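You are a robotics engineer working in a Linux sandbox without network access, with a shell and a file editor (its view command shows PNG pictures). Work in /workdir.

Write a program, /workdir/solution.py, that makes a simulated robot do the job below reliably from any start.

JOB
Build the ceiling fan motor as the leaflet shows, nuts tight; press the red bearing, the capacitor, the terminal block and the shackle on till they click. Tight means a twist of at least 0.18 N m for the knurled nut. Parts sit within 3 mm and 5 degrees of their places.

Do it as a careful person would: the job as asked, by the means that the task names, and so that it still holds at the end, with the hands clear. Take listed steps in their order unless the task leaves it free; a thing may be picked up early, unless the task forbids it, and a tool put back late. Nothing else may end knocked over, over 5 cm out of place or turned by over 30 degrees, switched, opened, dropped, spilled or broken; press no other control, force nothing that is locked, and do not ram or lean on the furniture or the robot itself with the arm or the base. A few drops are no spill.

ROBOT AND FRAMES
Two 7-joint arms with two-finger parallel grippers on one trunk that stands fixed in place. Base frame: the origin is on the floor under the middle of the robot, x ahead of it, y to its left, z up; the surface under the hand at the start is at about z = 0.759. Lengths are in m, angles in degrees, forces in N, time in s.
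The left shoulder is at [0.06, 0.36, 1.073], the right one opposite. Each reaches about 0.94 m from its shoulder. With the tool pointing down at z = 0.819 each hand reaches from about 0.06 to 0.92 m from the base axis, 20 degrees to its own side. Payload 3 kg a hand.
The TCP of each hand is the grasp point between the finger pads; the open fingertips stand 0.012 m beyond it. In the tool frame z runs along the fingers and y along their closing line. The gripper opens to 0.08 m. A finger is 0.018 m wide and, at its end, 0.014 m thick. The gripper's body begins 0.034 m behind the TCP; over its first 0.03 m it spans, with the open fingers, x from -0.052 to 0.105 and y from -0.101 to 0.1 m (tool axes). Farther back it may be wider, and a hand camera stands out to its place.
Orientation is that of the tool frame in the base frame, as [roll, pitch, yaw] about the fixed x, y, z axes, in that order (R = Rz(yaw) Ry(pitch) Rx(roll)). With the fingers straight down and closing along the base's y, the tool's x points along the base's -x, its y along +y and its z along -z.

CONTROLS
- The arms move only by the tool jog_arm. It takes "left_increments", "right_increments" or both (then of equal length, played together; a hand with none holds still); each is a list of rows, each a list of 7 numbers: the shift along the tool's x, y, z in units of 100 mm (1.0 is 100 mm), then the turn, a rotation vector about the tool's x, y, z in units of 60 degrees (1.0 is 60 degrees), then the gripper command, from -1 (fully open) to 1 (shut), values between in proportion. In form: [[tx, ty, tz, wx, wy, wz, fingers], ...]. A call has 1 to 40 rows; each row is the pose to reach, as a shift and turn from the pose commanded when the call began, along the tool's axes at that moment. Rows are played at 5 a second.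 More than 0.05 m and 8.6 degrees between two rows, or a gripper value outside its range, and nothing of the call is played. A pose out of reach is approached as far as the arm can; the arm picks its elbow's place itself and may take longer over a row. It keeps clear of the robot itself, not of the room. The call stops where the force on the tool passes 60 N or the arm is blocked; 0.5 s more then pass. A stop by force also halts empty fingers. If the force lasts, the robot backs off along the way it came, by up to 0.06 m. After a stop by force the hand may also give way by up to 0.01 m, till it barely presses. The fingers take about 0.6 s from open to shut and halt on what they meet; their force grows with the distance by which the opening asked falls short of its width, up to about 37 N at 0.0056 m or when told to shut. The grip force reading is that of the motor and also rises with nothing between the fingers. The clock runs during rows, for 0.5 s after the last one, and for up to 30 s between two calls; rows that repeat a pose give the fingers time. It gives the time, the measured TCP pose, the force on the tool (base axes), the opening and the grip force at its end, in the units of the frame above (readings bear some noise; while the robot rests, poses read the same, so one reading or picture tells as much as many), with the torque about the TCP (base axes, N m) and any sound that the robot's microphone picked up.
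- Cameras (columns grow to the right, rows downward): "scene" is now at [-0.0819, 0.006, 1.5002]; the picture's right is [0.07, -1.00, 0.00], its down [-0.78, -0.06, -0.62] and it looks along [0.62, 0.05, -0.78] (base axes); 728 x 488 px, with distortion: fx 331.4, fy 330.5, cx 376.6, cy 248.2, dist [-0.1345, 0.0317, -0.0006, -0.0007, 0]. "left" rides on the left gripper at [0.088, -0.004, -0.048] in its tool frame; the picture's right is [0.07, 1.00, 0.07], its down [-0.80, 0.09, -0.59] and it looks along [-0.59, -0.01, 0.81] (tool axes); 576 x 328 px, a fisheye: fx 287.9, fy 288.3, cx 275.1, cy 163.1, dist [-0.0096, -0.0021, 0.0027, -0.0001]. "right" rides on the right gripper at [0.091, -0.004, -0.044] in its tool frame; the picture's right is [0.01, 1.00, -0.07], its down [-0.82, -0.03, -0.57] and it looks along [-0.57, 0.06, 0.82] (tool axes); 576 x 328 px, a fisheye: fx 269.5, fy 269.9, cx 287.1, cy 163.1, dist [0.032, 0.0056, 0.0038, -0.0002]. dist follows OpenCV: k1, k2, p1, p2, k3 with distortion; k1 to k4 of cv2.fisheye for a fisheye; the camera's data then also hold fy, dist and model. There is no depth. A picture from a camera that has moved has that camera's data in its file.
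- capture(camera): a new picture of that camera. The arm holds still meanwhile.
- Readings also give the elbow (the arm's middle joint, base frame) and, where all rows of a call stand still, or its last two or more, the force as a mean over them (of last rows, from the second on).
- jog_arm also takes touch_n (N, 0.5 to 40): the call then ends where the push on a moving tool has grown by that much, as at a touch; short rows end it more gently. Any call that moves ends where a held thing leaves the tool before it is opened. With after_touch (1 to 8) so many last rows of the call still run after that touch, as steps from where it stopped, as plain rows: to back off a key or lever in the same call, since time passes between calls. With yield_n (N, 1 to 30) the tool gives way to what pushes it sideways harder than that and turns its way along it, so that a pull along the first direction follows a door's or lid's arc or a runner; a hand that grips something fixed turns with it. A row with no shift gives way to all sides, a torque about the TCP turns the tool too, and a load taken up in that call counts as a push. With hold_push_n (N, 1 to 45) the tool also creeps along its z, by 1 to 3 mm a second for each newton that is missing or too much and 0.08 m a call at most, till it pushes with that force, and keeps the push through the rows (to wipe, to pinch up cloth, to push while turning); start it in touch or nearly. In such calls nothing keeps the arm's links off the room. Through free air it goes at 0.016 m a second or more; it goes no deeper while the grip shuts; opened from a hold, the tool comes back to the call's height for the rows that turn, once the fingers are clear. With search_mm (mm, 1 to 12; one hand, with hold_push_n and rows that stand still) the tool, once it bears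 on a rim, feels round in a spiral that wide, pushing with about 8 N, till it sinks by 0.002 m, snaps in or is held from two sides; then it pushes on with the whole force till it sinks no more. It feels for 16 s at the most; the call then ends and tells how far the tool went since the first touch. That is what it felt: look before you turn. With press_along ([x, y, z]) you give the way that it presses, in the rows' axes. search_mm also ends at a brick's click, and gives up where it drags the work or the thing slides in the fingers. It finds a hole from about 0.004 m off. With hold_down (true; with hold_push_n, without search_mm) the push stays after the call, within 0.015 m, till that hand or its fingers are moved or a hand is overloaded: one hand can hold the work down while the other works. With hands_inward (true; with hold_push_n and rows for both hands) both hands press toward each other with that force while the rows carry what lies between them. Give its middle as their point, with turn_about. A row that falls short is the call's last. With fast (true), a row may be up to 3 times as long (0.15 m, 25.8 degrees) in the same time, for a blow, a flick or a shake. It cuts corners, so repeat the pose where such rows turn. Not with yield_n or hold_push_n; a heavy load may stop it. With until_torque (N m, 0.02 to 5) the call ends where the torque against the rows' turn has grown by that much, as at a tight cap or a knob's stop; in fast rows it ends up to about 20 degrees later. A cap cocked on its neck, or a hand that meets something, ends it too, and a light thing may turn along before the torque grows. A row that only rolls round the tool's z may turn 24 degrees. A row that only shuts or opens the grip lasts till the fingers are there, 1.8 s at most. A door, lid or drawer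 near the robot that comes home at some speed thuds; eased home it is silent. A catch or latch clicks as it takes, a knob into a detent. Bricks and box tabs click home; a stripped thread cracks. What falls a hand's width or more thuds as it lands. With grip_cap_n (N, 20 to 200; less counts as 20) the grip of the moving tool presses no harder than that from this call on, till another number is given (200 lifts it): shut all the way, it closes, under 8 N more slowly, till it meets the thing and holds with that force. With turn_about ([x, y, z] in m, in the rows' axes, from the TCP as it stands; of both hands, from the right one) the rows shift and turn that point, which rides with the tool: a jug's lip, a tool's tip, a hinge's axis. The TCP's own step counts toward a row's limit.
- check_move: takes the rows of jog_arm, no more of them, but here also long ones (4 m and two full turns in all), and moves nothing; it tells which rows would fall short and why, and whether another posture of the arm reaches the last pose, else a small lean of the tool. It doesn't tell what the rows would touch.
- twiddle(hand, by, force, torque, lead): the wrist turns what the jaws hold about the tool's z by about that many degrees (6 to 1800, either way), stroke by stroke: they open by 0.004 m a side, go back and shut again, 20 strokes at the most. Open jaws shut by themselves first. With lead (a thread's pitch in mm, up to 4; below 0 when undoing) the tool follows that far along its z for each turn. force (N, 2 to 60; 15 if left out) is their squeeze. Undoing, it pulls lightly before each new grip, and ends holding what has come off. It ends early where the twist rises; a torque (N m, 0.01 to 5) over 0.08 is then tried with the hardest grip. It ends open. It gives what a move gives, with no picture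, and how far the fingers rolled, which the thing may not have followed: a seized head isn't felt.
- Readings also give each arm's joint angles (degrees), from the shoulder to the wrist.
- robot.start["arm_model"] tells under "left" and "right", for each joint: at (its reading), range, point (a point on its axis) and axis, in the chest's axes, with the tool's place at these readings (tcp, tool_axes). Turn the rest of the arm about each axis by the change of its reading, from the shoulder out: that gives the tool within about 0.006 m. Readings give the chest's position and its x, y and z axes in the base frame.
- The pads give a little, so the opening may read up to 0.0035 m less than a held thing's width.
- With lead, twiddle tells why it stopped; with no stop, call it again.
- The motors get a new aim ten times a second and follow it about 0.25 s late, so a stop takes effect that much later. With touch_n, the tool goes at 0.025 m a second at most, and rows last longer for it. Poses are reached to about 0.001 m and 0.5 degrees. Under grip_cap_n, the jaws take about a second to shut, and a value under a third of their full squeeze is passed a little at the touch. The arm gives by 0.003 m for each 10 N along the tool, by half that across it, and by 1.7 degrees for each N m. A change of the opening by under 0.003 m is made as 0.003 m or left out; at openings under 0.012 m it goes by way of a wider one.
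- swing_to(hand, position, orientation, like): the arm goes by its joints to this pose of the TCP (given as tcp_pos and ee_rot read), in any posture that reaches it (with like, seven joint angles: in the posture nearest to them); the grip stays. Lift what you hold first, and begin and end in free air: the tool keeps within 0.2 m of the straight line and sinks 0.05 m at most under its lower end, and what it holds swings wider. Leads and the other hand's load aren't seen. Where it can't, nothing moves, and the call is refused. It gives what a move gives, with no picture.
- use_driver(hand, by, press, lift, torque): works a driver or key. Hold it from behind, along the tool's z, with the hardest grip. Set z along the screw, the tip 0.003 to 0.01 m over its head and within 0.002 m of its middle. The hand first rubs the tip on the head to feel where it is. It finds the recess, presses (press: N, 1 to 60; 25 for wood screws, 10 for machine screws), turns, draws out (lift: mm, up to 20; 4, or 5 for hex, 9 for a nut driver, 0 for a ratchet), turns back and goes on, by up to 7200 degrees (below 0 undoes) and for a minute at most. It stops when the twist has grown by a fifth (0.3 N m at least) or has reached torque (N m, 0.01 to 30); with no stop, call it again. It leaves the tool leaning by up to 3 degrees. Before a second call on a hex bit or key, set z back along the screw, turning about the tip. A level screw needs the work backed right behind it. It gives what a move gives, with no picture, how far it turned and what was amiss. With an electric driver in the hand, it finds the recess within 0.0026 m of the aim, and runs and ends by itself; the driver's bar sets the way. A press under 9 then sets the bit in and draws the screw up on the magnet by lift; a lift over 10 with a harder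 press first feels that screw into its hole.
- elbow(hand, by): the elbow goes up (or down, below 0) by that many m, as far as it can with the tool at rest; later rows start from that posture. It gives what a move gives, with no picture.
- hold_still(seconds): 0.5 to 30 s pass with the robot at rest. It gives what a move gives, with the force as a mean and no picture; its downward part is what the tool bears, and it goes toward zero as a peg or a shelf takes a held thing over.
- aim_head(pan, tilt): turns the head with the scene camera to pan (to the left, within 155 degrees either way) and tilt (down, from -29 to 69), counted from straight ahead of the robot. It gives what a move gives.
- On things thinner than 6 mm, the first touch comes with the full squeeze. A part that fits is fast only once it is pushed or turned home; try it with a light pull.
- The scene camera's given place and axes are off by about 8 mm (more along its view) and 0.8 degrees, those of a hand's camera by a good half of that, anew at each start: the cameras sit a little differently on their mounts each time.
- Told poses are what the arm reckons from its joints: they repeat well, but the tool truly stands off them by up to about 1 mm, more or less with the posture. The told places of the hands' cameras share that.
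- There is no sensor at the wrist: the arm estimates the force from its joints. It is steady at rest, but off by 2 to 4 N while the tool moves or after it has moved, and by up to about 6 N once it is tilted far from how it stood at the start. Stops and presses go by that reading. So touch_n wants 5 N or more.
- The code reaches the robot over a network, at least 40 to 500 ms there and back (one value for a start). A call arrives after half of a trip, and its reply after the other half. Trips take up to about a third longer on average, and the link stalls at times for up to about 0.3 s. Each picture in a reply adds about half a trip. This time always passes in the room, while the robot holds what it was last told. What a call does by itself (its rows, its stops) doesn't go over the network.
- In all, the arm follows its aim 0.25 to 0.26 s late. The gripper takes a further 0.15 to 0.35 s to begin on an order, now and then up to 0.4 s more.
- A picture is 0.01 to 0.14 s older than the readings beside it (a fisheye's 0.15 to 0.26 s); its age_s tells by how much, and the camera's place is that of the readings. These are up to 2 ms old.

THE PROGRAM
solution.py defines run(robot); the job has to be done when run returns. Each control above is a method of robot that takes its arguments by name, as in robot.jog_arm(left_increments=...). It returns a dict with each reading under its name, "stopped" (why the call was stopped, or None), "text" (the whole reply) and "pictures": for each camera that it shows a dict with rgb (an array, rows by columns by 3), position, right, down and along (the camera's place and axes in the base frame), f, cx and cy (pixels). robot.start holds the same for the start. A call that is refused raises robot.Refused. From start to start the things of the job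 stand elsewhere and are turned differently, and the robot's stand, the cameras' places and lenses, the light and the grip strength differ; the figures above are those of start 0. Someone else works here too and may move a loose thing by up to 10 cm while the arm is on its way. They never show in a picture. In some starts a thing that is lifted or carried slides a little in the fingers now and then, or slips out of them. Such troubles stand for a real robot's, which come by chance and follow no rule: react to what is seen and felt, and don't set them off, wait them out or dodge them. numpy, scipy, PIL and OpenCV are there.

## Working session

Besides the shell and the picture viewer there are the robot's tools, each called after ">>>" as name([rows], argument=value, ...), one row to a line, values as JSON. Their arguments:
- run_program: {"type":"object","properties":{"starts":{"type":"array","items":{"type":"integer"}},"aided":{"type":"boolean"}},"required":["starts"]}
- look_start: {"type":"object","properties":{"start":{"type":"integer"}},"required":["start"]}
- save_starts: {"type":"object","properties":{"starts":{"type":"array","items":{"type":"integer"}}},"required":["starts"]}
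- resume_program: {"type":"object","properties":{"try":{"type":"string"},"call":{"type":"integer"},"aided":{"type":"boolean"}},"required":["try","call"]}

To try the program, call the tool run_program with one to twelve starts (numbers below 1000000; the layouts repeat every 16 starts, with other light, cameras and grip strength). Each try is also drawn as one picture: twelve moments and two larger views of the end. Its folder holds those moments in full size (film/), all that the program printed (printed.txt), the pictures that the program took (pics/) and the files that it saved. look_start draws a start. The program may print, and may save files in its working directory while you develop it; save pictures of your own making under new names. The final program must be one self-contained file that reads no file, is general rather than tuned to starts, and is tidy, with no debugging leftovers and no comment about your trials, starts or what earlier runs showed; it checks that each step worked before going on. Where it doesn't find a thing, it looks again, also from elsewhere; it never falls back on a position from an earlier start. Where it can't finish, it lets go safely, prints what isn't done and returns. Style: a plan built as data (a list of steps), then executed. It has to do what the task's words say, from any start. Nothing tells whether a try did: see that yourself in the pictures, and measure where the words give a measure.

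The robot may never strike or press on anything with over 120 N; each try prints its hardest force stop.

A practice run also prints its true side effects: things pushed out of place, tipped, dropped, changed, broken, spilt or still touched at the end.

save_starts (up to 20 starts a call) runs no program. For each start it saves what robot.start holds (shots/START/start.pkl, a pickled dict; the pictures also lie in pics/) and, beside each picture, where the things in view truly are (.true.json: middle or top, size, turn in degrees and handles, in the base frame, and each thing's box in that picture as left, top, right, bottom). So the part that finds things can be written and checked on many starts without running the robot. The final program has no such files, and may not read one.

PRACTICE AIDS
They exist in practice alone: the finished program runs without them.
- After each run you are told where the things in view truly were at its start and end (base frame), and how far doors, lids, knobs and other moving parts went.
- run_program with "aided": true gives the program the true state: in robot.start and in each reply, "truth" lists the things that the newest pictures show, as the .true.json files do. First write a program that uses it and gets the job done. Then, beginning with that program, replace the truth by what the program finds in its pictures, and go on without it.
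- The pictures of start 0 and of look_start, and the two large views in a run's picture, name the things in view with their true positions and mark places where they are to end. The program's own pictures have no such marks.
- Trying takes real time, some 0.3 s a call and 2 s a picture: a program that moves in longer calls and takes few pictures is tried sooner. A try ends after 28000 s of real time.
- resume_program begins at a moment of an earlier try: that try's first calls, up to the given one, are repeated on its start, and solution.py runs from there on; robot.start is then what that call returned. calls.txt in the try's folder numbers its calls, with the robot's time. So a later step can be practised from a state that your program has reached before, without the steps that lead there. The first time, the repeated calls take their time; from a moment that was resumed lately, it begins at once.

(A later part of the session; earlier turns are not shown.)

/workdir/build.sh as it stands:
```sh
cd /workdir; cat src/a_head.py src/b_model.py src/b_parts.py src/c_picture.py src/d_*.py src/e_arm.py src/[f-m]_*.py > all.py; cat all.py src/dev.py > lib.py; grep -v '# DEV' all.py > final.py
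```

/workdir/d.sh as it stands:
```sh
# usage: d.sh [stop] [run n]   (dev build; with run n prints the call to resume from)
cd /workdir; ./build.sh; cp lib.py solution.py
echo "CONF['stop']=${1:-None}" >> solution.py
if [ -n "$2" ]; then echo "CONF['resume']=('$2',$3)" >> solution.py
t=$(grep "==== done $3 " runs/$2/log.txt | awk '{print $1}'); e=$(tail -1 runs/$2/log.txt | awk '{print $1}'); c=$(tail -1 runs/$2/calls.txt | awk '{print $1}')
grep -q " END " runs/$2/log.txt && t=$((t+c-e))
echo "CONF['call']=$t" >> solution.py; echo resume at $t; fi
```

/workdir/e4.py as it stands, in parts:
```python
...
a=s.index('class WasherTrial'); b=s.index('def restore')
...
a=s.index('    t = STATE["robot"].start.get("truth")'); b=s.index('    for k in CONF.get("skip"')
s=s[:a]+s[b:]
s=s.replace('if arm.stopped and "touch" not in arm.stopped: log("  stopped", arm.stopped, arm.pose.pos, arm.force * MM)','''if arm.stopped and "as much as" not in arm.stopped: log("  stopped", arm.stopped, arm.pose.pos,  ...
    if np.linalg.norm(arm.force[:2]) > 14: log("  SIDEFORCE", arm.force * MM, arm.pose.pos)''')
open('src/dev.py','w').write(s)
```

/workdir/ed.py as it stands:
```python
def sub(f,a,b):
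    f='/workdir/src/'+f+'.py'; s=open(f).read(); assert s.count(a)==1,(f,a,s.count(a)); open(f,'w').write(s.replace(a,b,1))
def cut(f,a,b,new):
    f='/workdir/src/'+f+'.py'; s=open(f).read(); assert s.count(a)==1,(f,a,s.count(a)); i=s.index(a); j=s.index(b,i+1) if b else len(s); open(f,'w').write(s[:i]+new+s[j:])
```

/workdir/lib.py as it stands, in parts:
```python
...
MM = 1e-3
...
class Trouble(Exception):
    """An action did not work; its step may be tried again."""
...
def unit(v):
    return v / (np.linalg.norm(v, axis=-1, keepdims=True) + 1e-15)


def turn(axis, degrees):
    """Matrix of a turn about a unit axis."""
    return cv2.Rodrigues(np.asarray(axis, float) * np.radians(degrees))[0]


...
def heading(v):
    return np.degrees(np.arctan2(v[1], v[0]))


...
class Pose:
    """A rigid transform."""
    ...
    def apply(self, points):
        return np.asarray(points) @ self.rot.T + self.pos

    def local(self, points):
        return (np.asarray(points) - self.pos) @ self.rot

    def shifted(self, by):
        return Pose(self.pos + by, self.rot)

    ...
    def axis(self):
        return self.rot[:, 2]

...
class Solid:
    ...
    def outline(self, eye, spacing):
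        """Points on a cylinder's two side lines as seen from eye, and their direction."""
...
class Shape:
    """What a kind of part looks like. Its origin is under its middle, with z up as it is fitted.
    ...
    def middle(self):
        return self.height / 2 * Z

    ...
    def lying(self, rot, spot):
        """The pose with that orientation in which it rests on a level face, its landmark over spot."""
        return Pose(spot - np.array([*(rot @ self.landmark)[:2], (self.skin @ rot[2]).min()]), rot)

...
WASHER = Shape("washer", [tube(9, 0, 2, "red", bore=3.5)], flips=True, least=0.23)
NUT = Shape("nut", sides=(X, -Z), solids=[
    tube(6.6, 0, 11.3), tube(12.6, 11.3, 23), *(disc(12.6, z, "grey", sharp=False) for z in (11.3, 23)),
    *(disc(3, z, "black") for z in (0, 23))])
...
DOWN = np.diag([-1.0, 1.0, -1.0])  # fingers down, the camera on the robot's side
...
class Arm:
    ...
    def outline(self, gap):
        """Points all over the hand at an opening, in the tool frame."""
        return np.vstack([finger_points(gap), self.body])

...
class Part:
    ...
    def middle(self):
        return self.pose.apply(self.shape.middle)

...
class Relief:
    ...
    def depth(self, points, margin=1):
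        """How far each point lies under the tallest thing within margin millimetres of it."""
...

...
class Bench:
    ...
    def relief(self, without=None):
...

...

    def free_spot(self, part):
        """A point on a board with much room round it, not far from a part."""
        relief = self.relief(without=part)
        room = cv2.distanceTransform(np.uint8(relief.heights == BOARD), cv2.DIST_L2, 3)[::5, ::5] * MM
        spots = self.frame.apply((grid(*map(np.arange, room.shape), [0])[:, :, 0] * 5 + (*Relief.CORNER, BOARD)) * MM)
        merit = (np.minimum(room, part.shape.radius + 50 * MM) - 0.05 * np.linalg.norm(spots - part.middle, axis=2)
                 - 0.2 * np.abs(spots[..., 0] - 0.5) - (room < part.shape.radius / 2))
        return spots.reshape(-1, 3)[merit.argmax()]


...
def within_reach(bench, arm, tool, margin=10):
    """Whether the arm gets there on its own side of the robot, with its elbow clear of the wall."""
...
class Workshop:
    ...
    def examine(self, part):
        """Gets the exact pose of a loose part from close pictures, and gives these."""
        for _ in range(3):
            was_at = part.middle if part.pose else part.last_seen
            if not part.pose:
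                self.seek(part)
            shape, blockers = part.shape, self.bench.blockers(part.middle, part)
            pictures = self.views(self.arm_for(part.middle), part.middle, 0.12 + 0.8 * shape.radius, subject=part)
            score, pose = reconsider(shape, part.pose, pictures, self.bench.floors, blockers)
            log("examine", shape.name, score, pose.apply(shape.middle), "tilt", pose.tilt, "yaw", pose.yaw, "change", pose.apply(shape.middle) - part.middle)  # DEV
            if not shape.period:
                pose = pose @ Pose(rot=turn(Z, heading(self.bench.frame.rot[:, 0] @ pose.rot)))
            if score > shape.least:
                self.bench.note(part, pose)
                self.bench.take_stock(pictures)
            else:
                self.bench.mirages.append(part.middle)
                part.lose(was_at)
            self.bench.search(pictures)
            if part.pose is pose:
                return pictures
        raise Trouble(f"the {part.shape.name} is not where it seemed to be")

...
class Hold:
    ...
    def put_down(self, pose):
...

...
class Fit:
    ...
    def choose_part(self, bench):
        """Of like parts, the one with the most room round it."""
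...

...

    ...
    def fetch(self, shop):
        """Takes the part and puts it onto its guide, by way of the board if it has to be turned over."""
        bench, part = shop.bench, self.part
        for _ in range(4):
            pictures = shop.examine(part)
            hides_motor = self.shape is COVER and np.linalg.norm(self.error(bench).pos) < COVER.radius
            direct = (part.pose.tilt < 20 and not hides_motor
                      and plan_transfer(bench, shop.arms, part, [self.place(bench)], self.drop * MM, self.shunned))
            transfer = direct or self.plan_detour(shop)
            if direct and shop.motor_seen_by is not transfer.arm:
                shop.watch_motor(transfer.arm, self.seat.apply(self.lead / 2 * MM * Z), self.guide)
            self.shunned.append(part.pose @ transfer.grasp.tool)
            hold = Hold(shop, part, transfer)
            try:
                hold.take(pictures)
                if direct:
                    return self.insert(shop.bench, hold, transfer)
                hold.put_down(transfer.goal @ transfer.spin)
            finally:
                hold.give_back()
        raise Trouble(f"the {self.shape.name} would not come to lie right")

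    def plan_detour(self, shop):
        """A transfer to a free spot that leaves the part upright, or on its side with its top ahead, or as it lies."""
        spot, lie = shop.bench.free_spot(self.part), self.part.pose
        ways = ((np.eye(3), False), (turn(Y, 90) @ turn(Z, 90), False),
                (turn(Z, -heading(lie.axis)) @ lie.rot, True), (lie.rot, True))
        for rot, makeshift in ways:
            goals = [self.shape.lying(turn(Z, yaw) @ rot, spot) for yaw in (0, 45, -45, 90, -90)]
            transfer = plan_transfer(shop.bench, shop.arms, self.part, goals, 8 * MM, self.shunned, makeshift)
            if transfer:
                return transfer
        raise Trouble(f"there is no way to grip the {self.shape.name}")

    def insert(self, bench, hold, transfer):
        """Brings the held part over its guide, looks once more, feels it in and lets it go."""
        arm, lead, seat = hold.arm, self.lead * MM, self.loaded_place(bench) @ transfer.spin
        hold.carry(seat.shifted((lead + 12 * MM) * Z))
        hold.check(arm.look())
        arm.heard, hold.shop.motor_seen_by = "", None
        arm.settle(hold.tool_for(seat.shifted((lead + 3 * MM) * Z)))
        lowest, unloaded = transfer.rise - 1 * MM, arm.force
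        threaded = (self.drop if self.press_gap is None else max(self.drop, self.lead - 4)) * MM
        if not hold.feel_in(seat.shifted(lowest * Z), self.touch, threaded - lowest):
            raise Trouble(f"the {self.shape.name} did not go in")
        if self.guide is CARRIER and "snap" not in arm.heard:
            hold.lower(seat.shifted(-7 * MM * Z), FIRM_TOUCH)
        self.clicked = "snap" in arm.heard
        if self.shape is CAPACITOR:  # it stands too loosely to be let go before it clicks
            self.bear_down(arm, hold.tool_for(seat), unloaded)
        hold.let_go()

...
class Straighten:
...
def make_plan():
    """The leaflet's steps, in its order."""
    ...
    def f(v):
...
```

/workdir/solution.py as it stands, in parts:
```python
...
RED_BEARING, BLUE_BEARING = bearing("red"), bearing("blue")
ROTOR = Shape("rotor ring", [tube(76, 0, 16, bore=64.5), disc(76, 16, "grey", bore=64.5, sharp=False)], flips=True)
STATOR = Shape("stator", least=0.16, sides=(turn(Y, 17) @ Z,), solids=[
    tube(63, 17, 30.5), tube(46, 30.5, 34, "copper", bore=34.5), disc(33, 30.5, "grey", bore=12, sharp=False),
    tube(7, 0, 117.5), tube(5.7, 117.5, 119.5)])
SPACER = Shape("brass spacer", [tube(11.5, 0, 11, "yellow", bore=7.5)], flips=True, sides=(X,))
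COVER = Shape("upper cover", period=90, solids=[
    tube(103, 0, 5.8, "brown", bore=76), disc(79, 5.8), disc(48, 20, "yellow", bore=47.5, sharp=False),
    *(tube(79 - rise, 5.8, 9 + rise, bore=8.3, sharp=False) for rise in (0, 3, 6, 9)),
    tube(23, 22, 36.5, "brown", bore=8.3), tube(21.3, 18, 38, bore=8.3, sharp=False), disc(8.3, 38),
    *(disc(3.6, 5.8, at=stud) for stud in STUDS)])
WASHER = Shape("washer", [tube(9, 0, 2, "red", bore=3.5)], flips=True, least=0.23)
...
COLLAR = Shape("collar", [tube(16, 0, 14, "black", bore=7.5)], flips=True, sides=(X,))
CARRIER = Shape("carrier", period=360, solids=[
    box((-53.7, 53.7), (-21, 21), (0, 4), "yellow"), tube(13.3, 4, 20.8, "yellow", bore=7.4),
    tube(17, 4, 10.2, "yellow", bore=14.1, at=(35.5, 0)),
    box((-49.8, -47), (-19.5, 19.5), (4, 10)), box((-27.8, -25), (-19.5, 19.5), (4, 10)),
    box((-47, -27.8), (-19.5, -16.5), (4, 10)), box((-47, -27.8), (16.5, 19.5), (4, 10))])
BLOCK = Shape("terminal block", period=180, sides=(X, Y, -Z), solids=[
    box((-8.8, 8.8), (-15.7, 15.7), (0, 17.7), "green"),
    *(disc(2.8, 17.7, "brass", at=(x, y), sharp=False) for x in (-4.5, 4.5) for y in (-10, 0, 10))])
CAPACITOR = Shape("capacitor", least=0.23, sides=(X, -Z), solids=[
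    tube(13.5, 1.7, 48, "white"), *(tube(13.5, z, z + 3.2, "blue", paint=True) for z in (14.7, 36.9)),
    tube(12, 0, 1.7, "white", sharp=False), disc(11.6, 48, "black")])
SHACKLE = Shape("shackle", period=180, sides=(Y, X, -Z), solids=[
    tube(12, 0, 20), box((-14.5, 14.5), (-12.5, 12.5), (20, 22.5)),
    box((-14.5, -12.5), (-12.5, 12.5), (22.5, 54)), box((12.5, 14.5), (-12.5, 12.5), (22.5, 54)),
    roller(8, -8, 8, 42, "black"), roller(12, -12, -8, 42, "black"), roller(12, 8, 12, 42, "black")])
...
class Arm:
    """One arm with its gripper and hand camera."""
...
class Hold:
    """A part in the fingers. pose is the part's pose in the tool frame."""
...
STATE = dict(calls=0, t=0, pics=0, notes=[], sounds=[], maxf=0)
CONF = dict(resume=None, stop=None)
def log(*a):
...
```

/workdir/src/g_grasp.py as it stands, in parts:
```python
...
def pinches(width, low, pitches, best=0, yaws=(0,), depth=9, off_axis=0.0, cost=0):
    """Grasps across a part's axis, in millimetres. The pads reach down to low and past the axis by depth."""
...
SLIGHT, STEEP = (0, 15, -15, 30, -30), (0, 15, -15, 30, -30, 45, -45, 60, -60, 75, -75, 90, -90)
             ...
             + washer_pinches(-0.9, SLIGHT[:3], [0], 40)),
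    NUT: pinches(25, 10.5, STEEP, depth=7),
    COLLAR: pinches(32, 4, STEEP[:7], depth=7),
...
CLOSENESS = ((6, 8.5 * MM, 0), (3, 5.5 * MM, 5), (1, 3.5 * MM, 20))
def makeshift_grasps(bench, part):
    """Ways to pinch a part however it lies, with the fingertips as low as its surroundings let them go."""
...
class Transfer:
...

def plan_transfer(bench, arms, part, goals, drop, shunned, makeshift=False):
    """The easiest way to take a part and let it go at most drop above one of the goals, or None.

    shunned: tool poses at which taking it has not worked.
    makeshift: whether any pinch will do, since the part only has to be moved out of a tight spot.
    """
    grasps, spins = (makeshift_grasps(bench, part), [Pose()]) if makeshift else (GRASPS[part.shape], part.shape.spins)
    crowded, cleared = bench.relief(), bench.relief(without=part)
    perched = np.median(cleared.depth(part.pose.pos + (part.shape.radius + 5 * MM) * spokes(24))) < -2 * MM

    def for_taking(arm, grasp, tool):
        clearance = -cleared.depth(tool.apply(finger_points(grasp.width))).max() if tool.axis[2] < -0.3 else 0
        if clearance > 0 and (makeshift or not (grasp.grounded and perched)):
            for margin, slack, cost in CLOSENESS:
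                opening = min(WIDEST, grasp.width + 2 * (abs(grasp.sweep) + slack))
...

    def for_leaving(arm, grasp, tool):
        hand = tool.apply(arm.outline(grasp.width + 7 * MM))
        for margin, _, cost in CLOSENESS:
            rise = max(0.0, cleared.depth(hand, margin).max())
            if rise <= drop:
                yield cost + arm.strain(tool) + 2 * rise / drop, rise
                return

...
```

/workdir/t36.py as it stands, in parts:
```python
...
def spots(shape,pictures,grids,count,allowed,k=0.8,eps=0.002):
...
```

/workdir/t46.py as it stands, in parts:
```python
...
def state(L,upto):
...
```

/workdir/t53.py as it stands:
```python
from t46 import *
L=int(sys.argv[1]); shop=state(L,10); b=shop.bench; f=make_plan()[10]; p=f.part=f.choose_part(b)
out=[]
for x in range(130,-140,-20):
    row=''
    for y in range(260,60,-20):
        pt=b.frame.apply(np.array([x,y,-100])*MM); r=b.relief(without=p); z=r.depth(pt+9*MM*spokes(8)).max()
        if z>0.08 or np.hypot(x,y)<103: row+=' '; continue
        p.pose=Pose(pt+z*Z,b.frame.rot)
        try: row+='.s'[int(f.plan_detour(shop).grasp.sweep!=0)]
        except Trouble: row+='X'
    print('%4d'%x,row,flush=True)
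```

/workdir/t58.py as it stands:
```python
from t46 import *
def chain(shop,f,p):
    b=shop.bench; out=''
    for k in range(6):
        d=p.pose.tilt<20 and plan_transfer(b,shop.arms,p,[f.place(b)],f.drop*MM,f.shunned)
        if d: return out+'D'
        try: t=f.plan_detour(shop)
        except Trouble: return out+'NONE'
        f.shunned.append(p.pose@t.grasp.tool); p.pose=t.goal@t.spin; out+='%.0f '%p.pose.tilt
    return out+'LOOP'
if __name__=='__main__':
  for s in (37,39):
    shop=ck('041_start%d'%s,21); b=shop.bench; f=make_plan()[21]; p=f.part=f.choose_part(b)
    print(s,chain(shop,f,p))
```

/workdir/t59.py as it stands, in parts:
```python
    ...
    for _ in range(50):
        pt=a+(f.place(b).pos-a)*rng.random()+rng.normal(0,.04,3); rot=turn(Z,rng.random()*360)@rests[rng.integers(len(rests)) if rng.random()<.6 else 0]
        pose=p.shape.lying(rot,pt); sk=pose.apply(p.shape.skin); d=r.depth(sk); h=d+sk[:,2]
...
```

```bash
cd /workdir; cat > /tmp/e.py <<'E'
from ed import *
cut('j_steps','''    def plan_detour(self, shop):''','''    def insert(''','''''')
sub('j_steps','direct or self.plan_detour(shop)','direct or plan_detour(bench, shop.arms, part, self.shunned)')
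sub('j_steps','hold.put_down(transfer.goal @ transfer.spin)','hold.put_down(transfer.goal.shifted(transfer.rise * Z) @ transfer.spin)')
sub('g_grasp','''def plan_transfer(bench, arms, part, goals, drop, shunned, makeshift=False):''','''def plan_transfer(bench, arms, part, goals, drop, shunned, makeshift=None):''')
sub('g_grasp','''    makeshift: whether any pinch will do, since the part only has to be moved out of a tight spot.
''','''    makeshift: grasps to use in place of the part's own, where it only has to be moved or turned over.
''')
sub('g_grasp','(makeshift_grasps(bench, part), [Pose()]) if makeshift','(makeshift, [Pose()]) if makeshift')
sub('g_grasp','''    def for_leaving(arm, grasp, tool):
        hand = tool.apply(arm.outline(grasp.width + 7 * MM))
        for margin, _, cost in CLOSENESS:
            rise = max(0.0, cleared.depth(hand, margin).max())
''','''    def for_leaving(arm, grasp, tool):
        for margin, _, cost in CLOSENESS if tool.axis[2] < 0.1 else ():
            rise = max(0.0, cleared.depth(tool.apply(arm.outline(grasp.width + 7 * MM)), margin).max())
''')
sub('g_grasp','NUT: pinches(25, 10.5, STEEP, depth=7)','NUT: pinches(25, 10.5, (*STEEP, -40), depth=7)')
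sub('b_parts','Shape("nut", sides=(X, -Z),','Shape("nut", sides=(X, -Z, turn(Y, 62) @ Z),')
s=open('src/g_grasp.py').read().rstrip('\n')+'''


def plan_detour(bench, arms, part, shunned):
    """A transfer to a free spot that brings a part a quarter turn nearer to upright, or else into a handier lie.

    Where the hand cannot get low enough for the whole turn, the part is let go leaning and falls the rest of the way.
    """
    lie, spot, makeshift = part.pose, bench.free_spot(part), makeshift_grasps(bench, part)
    upended = lie.tilt > 135
    leans = (0, 6, 12, 22) if upended else (0, 15, 30) if part.shape.height < 20 * MM else (0, 6, 12)
    headings = lie.yaw + np.arange(0, 360, 90) if upended else [heading(lie.axis)]
    ways = [[turn(Y, tilt - lie.tilt) @ turn(Z, -way) @ lie.rot for way in headings]
            for tilt in (*(90 * upended + lean for lean in leans if lean < lie.tilt), lie.tilt)]
    for rots, grasps in itertools.product((*ways, [lie.rot]), (None, makeshift)):
        goals = [part.shape.lying(turn(Z, yaw) @ rot, spot) for rot in rots for yaw in (0, 45, -45, 90, -90)]
        transfer = plan_transfer(bench, arms, part, goals, (3 if lie.tilt > 20 else 8) * MM, shunned, grasps)
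        if transfer:
            return transfer
    raise Trouble(f"there is no way to grip the {part.shape.name}")


'''
open('src/g_grasp.py','w').write(s)
E
PYTHONPATH=. python /tmp/e.py; ./d.sh None; python - <<'E'
s=open('t58.py').read()
s=s.replace("f.plan_detour(shop)","plan_detour(b,shop.arms,p,f.shunned)").replace("out+='%.0f '%p.pose.tilt","""out+='%.0f '%p.pose.tilt
        tl=p.pose.tilt; to=min((0,90,180)+(62,)*(p.shape is NUT),key=lambda v:abs(v-tl))
        if abs(to-tl)>1: p.pose=p.shape.lying(turn(unit(np.cross(Z,p.pose.axis)),to-tl)@p.pose.rot,np.r_[p.middle[:2],b.floors[1]])""")
open('t58.py','w').write(s)
E
sed -i 's/f.plan_detour(shop)/plan_detour(b,shop.arms,p,[])/' t53.py
cat > mc.sh <<'E'
cd /workdir; (OMP_NUM_THREADS=1 timeout 565 python t59.py $1 > /tmp/o1 2>&1 &); OMP_NUM_THREADS=1 timeout 565 python t59.py $2 > /tmp/o2 2>&1; sleep 2
cat /tmp/o1 /tmp/o2 | sed -E 's/^[0-9]+ //; s/\[.*\] tilt//; s/ hd -?[0-9]+//' | sort | uniq -c | awk '{$1=$1; printf "%s | ", $0}'; echo; cat /tmp/o1 /tmp/o2 | grep -E "NONE|LOOP|Error" | head -14
E
sed -i 's/if rng.random()<.6 else 0/if rng.random()<.95 else 0/' t59.py; sh mc.sh 1 2
```

```text
3 blue bearing 0: D | 21 blue bearing 90: 15 D | 2 blue bearing 90: 30 D | 9 brass spacer 0: D | 12 brass spacer 90: 15 D | 3 brass spacer 90: 30 D | 8 brass spacer 90: 90 15 D | 3 brass spacer 90: 90 30 D | 4 capacitor 0: D | 2 capacitor 180: 90 90 90 90 90 90 LOOP | 16 capacitor 90: 0 D | 1 capacitor 90: 6 D | 1 capacitor 90: 90 0 D | 1 capacitor 90: 90 90 90 90 90 90 LOOP | 19 carrier 0: D | 4 collar 0: D | 7 collar 90: 15 D | 3 collar 90: 30 D | 1 collar 90: 90 0 D | 2 nut 0: D | 1 nut 180: 96 0 D | 1 nut 180: 96 90 90 90 90 90 LOOP | 20 nut 62: 0 D | 1 nut 62: 12 D | 2 nut 62: 6 D | 4 nut 62: 62 0 D | 10 nut 90: 0 D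 | 2 nut 90: 12 D | 4 nut 90: 6 D | 3 nut 90: 90 0 D | 2 nut 90: 90 6 D | 2 nut 90: 90 90 90 90 90 90 LOOP | 1 nut 90: NONE | 3 red bearing 0: D | 6 red bearing 90: 15 D | 2 red bearing 90: 30 D | 3 red bearing 90: 90 15 D | 2 red bearing 90: 90 30 D | 4 shackle 0: D | 6 shackle 180: 90 0 D | 13 shackle 90: 0 D | 1 shackle 90: 6 D | 1 shackle 90: 90 0 D | 7 terminal block 0: D | 2 terminal block 180: 90 0 D | 1 terminal block 180: 90 15 D | 2 terminal block 90: 0 D | 7 terminal block 90: 15 D | 2 terminal block 90: 30 D | 1 terminal block 90: 90 0 D | 1 terminal block 90: 90 15 D | 2 terminal block 90: 90 30 D | 
14 nut [-127.   21.] tilt 90 hd 127: NONE
3 capacitor [ -58. -157.] tilt 90 hd 94: 90 90 90 90 90 90 LOOP
12 nut [-117.  101.] tilt 180 hd -180: 96 90 90 90 90 90 LOOP
5 capacitor [ -96. -134.] tilt 180 hd 51: 90 90 90 90 90 90 LOOP
3 nut [ -1. 143.] tilt 90 hd -61: 90 90 90 90 90 90 LOOP
3 nut [-44. 140.] tilt 90 hd 10: 90 90 90 90 90 90 LOOP
6 capacitor [  -5. -134.] tilt 180 hd -147: 90 90 90 90 90 90 LOOP
```

```bash
cd /workdir; cat > t60.py <<'E'
from t58 import *
for L,k,xy,hd in ((3,19,(-58,-157),94),(12,14,(-117,101),0),(5,19,(-96,-134),0),(3,11,(-1,143),-61),(3,14,(-1,143),-61),(6,19,(-5,-134),0),(12,11,(-117,101),0)):
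    shop=state(L,k); b=shop.bench; f=make_plan()[k]; p=f.part=f.choose_part(b)
    p.pose=p.shape.lying(turn(Z,hd)@turn(Y,90),b.frame.apply(np.array([*xy,-42])*MM))
    s=b.free_spot(p); print(L,p.shape.name,b.frame.pos.round(2),s.round(2),(b.frame.local(s)*1000).round(),chain(shop,f,p) if len(sys.argv)>1 else '',flush=True)
E
OMP_NUM_THREADS=1 python t60.py
```

```text
3 capacitor [0.46 0.   0.8 ] [ 0.5  -0.19  0.76] [  25. -190.  -42.] 
12 nut [0.43 0.01 0.82] [0.49 0.3  0.78] [ 60. 290. -42.] 
5 capacitor [ 0.56 -0.07  0.8 ] [0.5  0.11 0.76] [-60. 185. -42.] 
3 nut [0.46 0.   0.8 ] [0.5  0.29 0.76] [ 55. 285. -42.] 
3 nut [0.46 0.   0.8 ] [0.5  0.29 0.76] [ 55. 285. -42.] 
6 capacitor [0.43 0.02 0.81] [ 0.5  -0.17  0.77] [  55. -190.  -42.] 
12 nut [0.43 0.01 0.82] [0.49 0.3  0.78] [ 60. 290. -42.] 
```

```bash
cd /workdir; cat > /tmp/e.py <<'E'
from ed import *
sub('f_bench','''    def free_spot(self, part):
        """A point on a board with much room round it, not far from a part."""
''','''    def free_spots(self, part):
        """A few points on the boards with much room round them, not far from a part; the best first."""
''')
sub('f_bench','''        return spots.reshape(-1, 3)[merit.argmax()]
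''','''        for _ in range(3):
            spot = spots.reshape(-1, 3)[merit.argmax()]
            merit -= np.linalg.norm(spots - spot, axis=2) < 90 * MM
            yield spot
''')
sub('g_grasp','''    lie, spot, makeshift = part.pose, bench.free_spot(part), makeshift_grasps(bench, part)
    upended = lie.tilt > 135
''','''    lie, upended = part.pose, part.pose.tilt > 135
''')
sub('g_grasp','''    for rots, grasps in itertools.product((*ways, [lie.rot]), (None, makeshift)):
''','''    kinds = (None, makeshift_grasps(bench, part))
    for rots, spot, grasps in itertools.product((*ways, [lie.rot]), bench.free_spots(part), kinds):
''')
E
PYTHONPATH=. python /tmp/e.py; ./d.sh None; sed -i 's/b.free_spot(p)/next(b.free_spots(p))/' t60.py; time OMP_NUM_THREADS=1 python t60.py 1
```

```text
3 capacitor [0.46 0.   0.8 ] [ 0.5  -0.19  0.76] [  25. -190.  -42.] 90 90 90 90 90 90 LOOP
12 nut [0.43 0.01 0.82] [0.49 0.3  0.78] [ 60. 290. -42.] 90 90 90 90 90 90 LOOP
5 capacitor [ 0.56 -0.07  0.8 ] [0.5  0.11 0.76] [-60. 185. -42.] 90 0 D
3 nut [0.46 0.   0.8 ] [0.5  0.29 0.76] [ 55. 285. -42.] 90 90 90 90 90 90 LOOP
3 nut [0.46 0.   0.8 ] [0.5  0.29 0.76] [ 55. 285. -42.] 90 90 90 90 90 90 LOOP
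6 capacitor [0.43 0.02 0.81] [ 0.5  -0.17  0.77] [  55. -190.  -42.] 90 0 D
12 nut [0.43 0.01 0.82] [0.49 0.3  0.78] [ 60. 290. -42.] 90 90 90 90 90 90 LOOP
real	5m30.527s
user	5m24.622s
sys	0m5.436s
```

```bash
cd /workdir; cat > /tmp/e.py <<'E'
from ed import *
cut('g_grasp','''    kinds = (None, makeshift_grasps(bench, part))''','''        if transfer:
            return transfer
    raise''','''    kinds, cleared = (None, makeshift_grasps(bench, part)), bench.relief(without=part)

    def handy(goal):
        """Whether the part will stand there, or lie so that a leaning hand can take it by its top."""
        tool = Pose(goal.apply(part.shape.middle) + 10 * MM * Z, turn(Z, heading(goal.axis)) @ turn(Y, 48) @ DOWN)
        return goal.tilt < 40 or any(cleared.depth(tool.apply(arm.body), 12).max() < 0 and within_reach(bench, arm, tool, 15)
                                     for arm in arms)

    for rots, spot, grasps in itertools.product((*ways, None), bench.free_spots(part), kinds):
        goals = [part.shape.lying(turn(Z, yaw) @ rot, spot) for rot in rots or [lie.rot] for yaw in (0, 45, -45, 90, -90)]
        goals = list(filter(handy, goals)) if rots else goals
        transfer = goals and plan_transfer(bench, arms, part, goals, (3 if lie.tilt > 20 else 8) * MM, shunned, grasps)
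''')
E
PYTHONPATH=. python /tmp/e.py; ./d.sh None; sed -i 's/^for L,k,xy,hd in \(.*\):$/for L,k,xy,hd in \1[int(sys.argv[1])::2]:/' t60.py; (OMP_NUM_THREADS=1 python t60.py 0 > /tmp/o1 &) ; time OMP_NUM_THREADS=1 python t60.py 1; sleep 20; cat /tmp/o1
```

```text
12 nut [0.43 0.01 0.82] [0.49 0.3  0.78] [ 60. 290. -42.] 90 0 D
3 nut [0.46 0.   0.8 ] [0.5  0.29 0.76] [ 55. 285. -42.] 90 0 D
6 capacitor [0.43 0.02 0.81] [ 0.5  -0.17  0.77] [  55. -190.  -42.] 90 0 D
3 capacitor [0.46 0.   0.8 ] [ 0.5  -0.19  0.76] [  25. -190.  -42.] 90 0 D
5 capacitor [ 0.56 -0.07  0.8 ] [0.5  0.11 0.76] [-60. 185. -42.] 90 0 D
3 nut [0.46 0.   0.8 ] [0.5  0.29 0.76] [ 55. 285. -42.] 90 0 D
12 nut [0.43 0.01 0.82] [0.49 0.3  0.78] [ 60. 290. -42.] 90 0 D
real	0m38.154s
user	0m37.120s
sys	0m0.652s
```

```bash
cd /workdir; cat > exp/droptest.py <<'E'

import copy
_follow, _carry, _attempt = Arm.follow, Hold.carry, attempt
DROP = dict(armed=False, want=False, rng=None)
def follow(self, poses, openings=None, **o):
    if DROP["armed"] and len(poses) > 9:
        DROP["armed"] = DROP["want"] = False
        k = int(DROP["rng"].integers(3, len(poses) - 4))
        _follow(self, poses[:k + 3], [self.opening] * k + [self.gap + 9 * MM] * 3)
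        log("NOTE", "TESTDROP", k, len(poses), self.pose.pos)
        self.stopped = "test drop"
        return False
    return _follow(self, poses, openings, **o)
def carry(self, pose):
    DROP["armed"] = DROP["want"]
    try: _carry(self, pose)
    finally: DROP["armed"] = False
Arm.follow, Hold.carry = follow, carry
CHANCE = {NUT: .4, WASHER: .25, RED_BEARING: .25, SPACER: .3, BLUE_BEARING: .25, COLLAR: .3, CARRIER: .2, BLOCK: .35, CAPACITOR: .2, SHACKLE: .4, ROTOR: .08, STATOR: .08, COVER: .08}
def attempt(step, shop):
    DROP["rng"] = DROP["rng"] or np.random.default_rng(int(abs(shop.arms[0].told_mount.pos @ (1e5, 1e6, 1e7))))
    DROP["want"] = isinstance(step, Fit) and DROP["rng"].random() < CHANCE[step.shape]
    if _attempt(step, shop, 4): return True
    log("NOTE", "GAVE UP", step.name)
    if isinstance(step, Fit) and step.shape in (NUT, WASHER, SPACER, BLUE_BEARING, BLOCK):
        if step.part.pose: step.part.shape = copy.copy(step.shape)
        else: shop.bench.parts.remove(step.part)
        return True
    return False
def print(*a, _p=print):
    if a[0] == "sounds": _p(a[-1], [n[5:30] for n in STATE["notes"] if "GAVE" in n])
    elif a[0].startswith(("Not done", "The motor")): _p(a[0][:50])
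CONF['skip'] = [16]
E
./d.sh None; cat exp/droptest.py >> solution.py; python -c "import solution"
```

```text
(no output)
```

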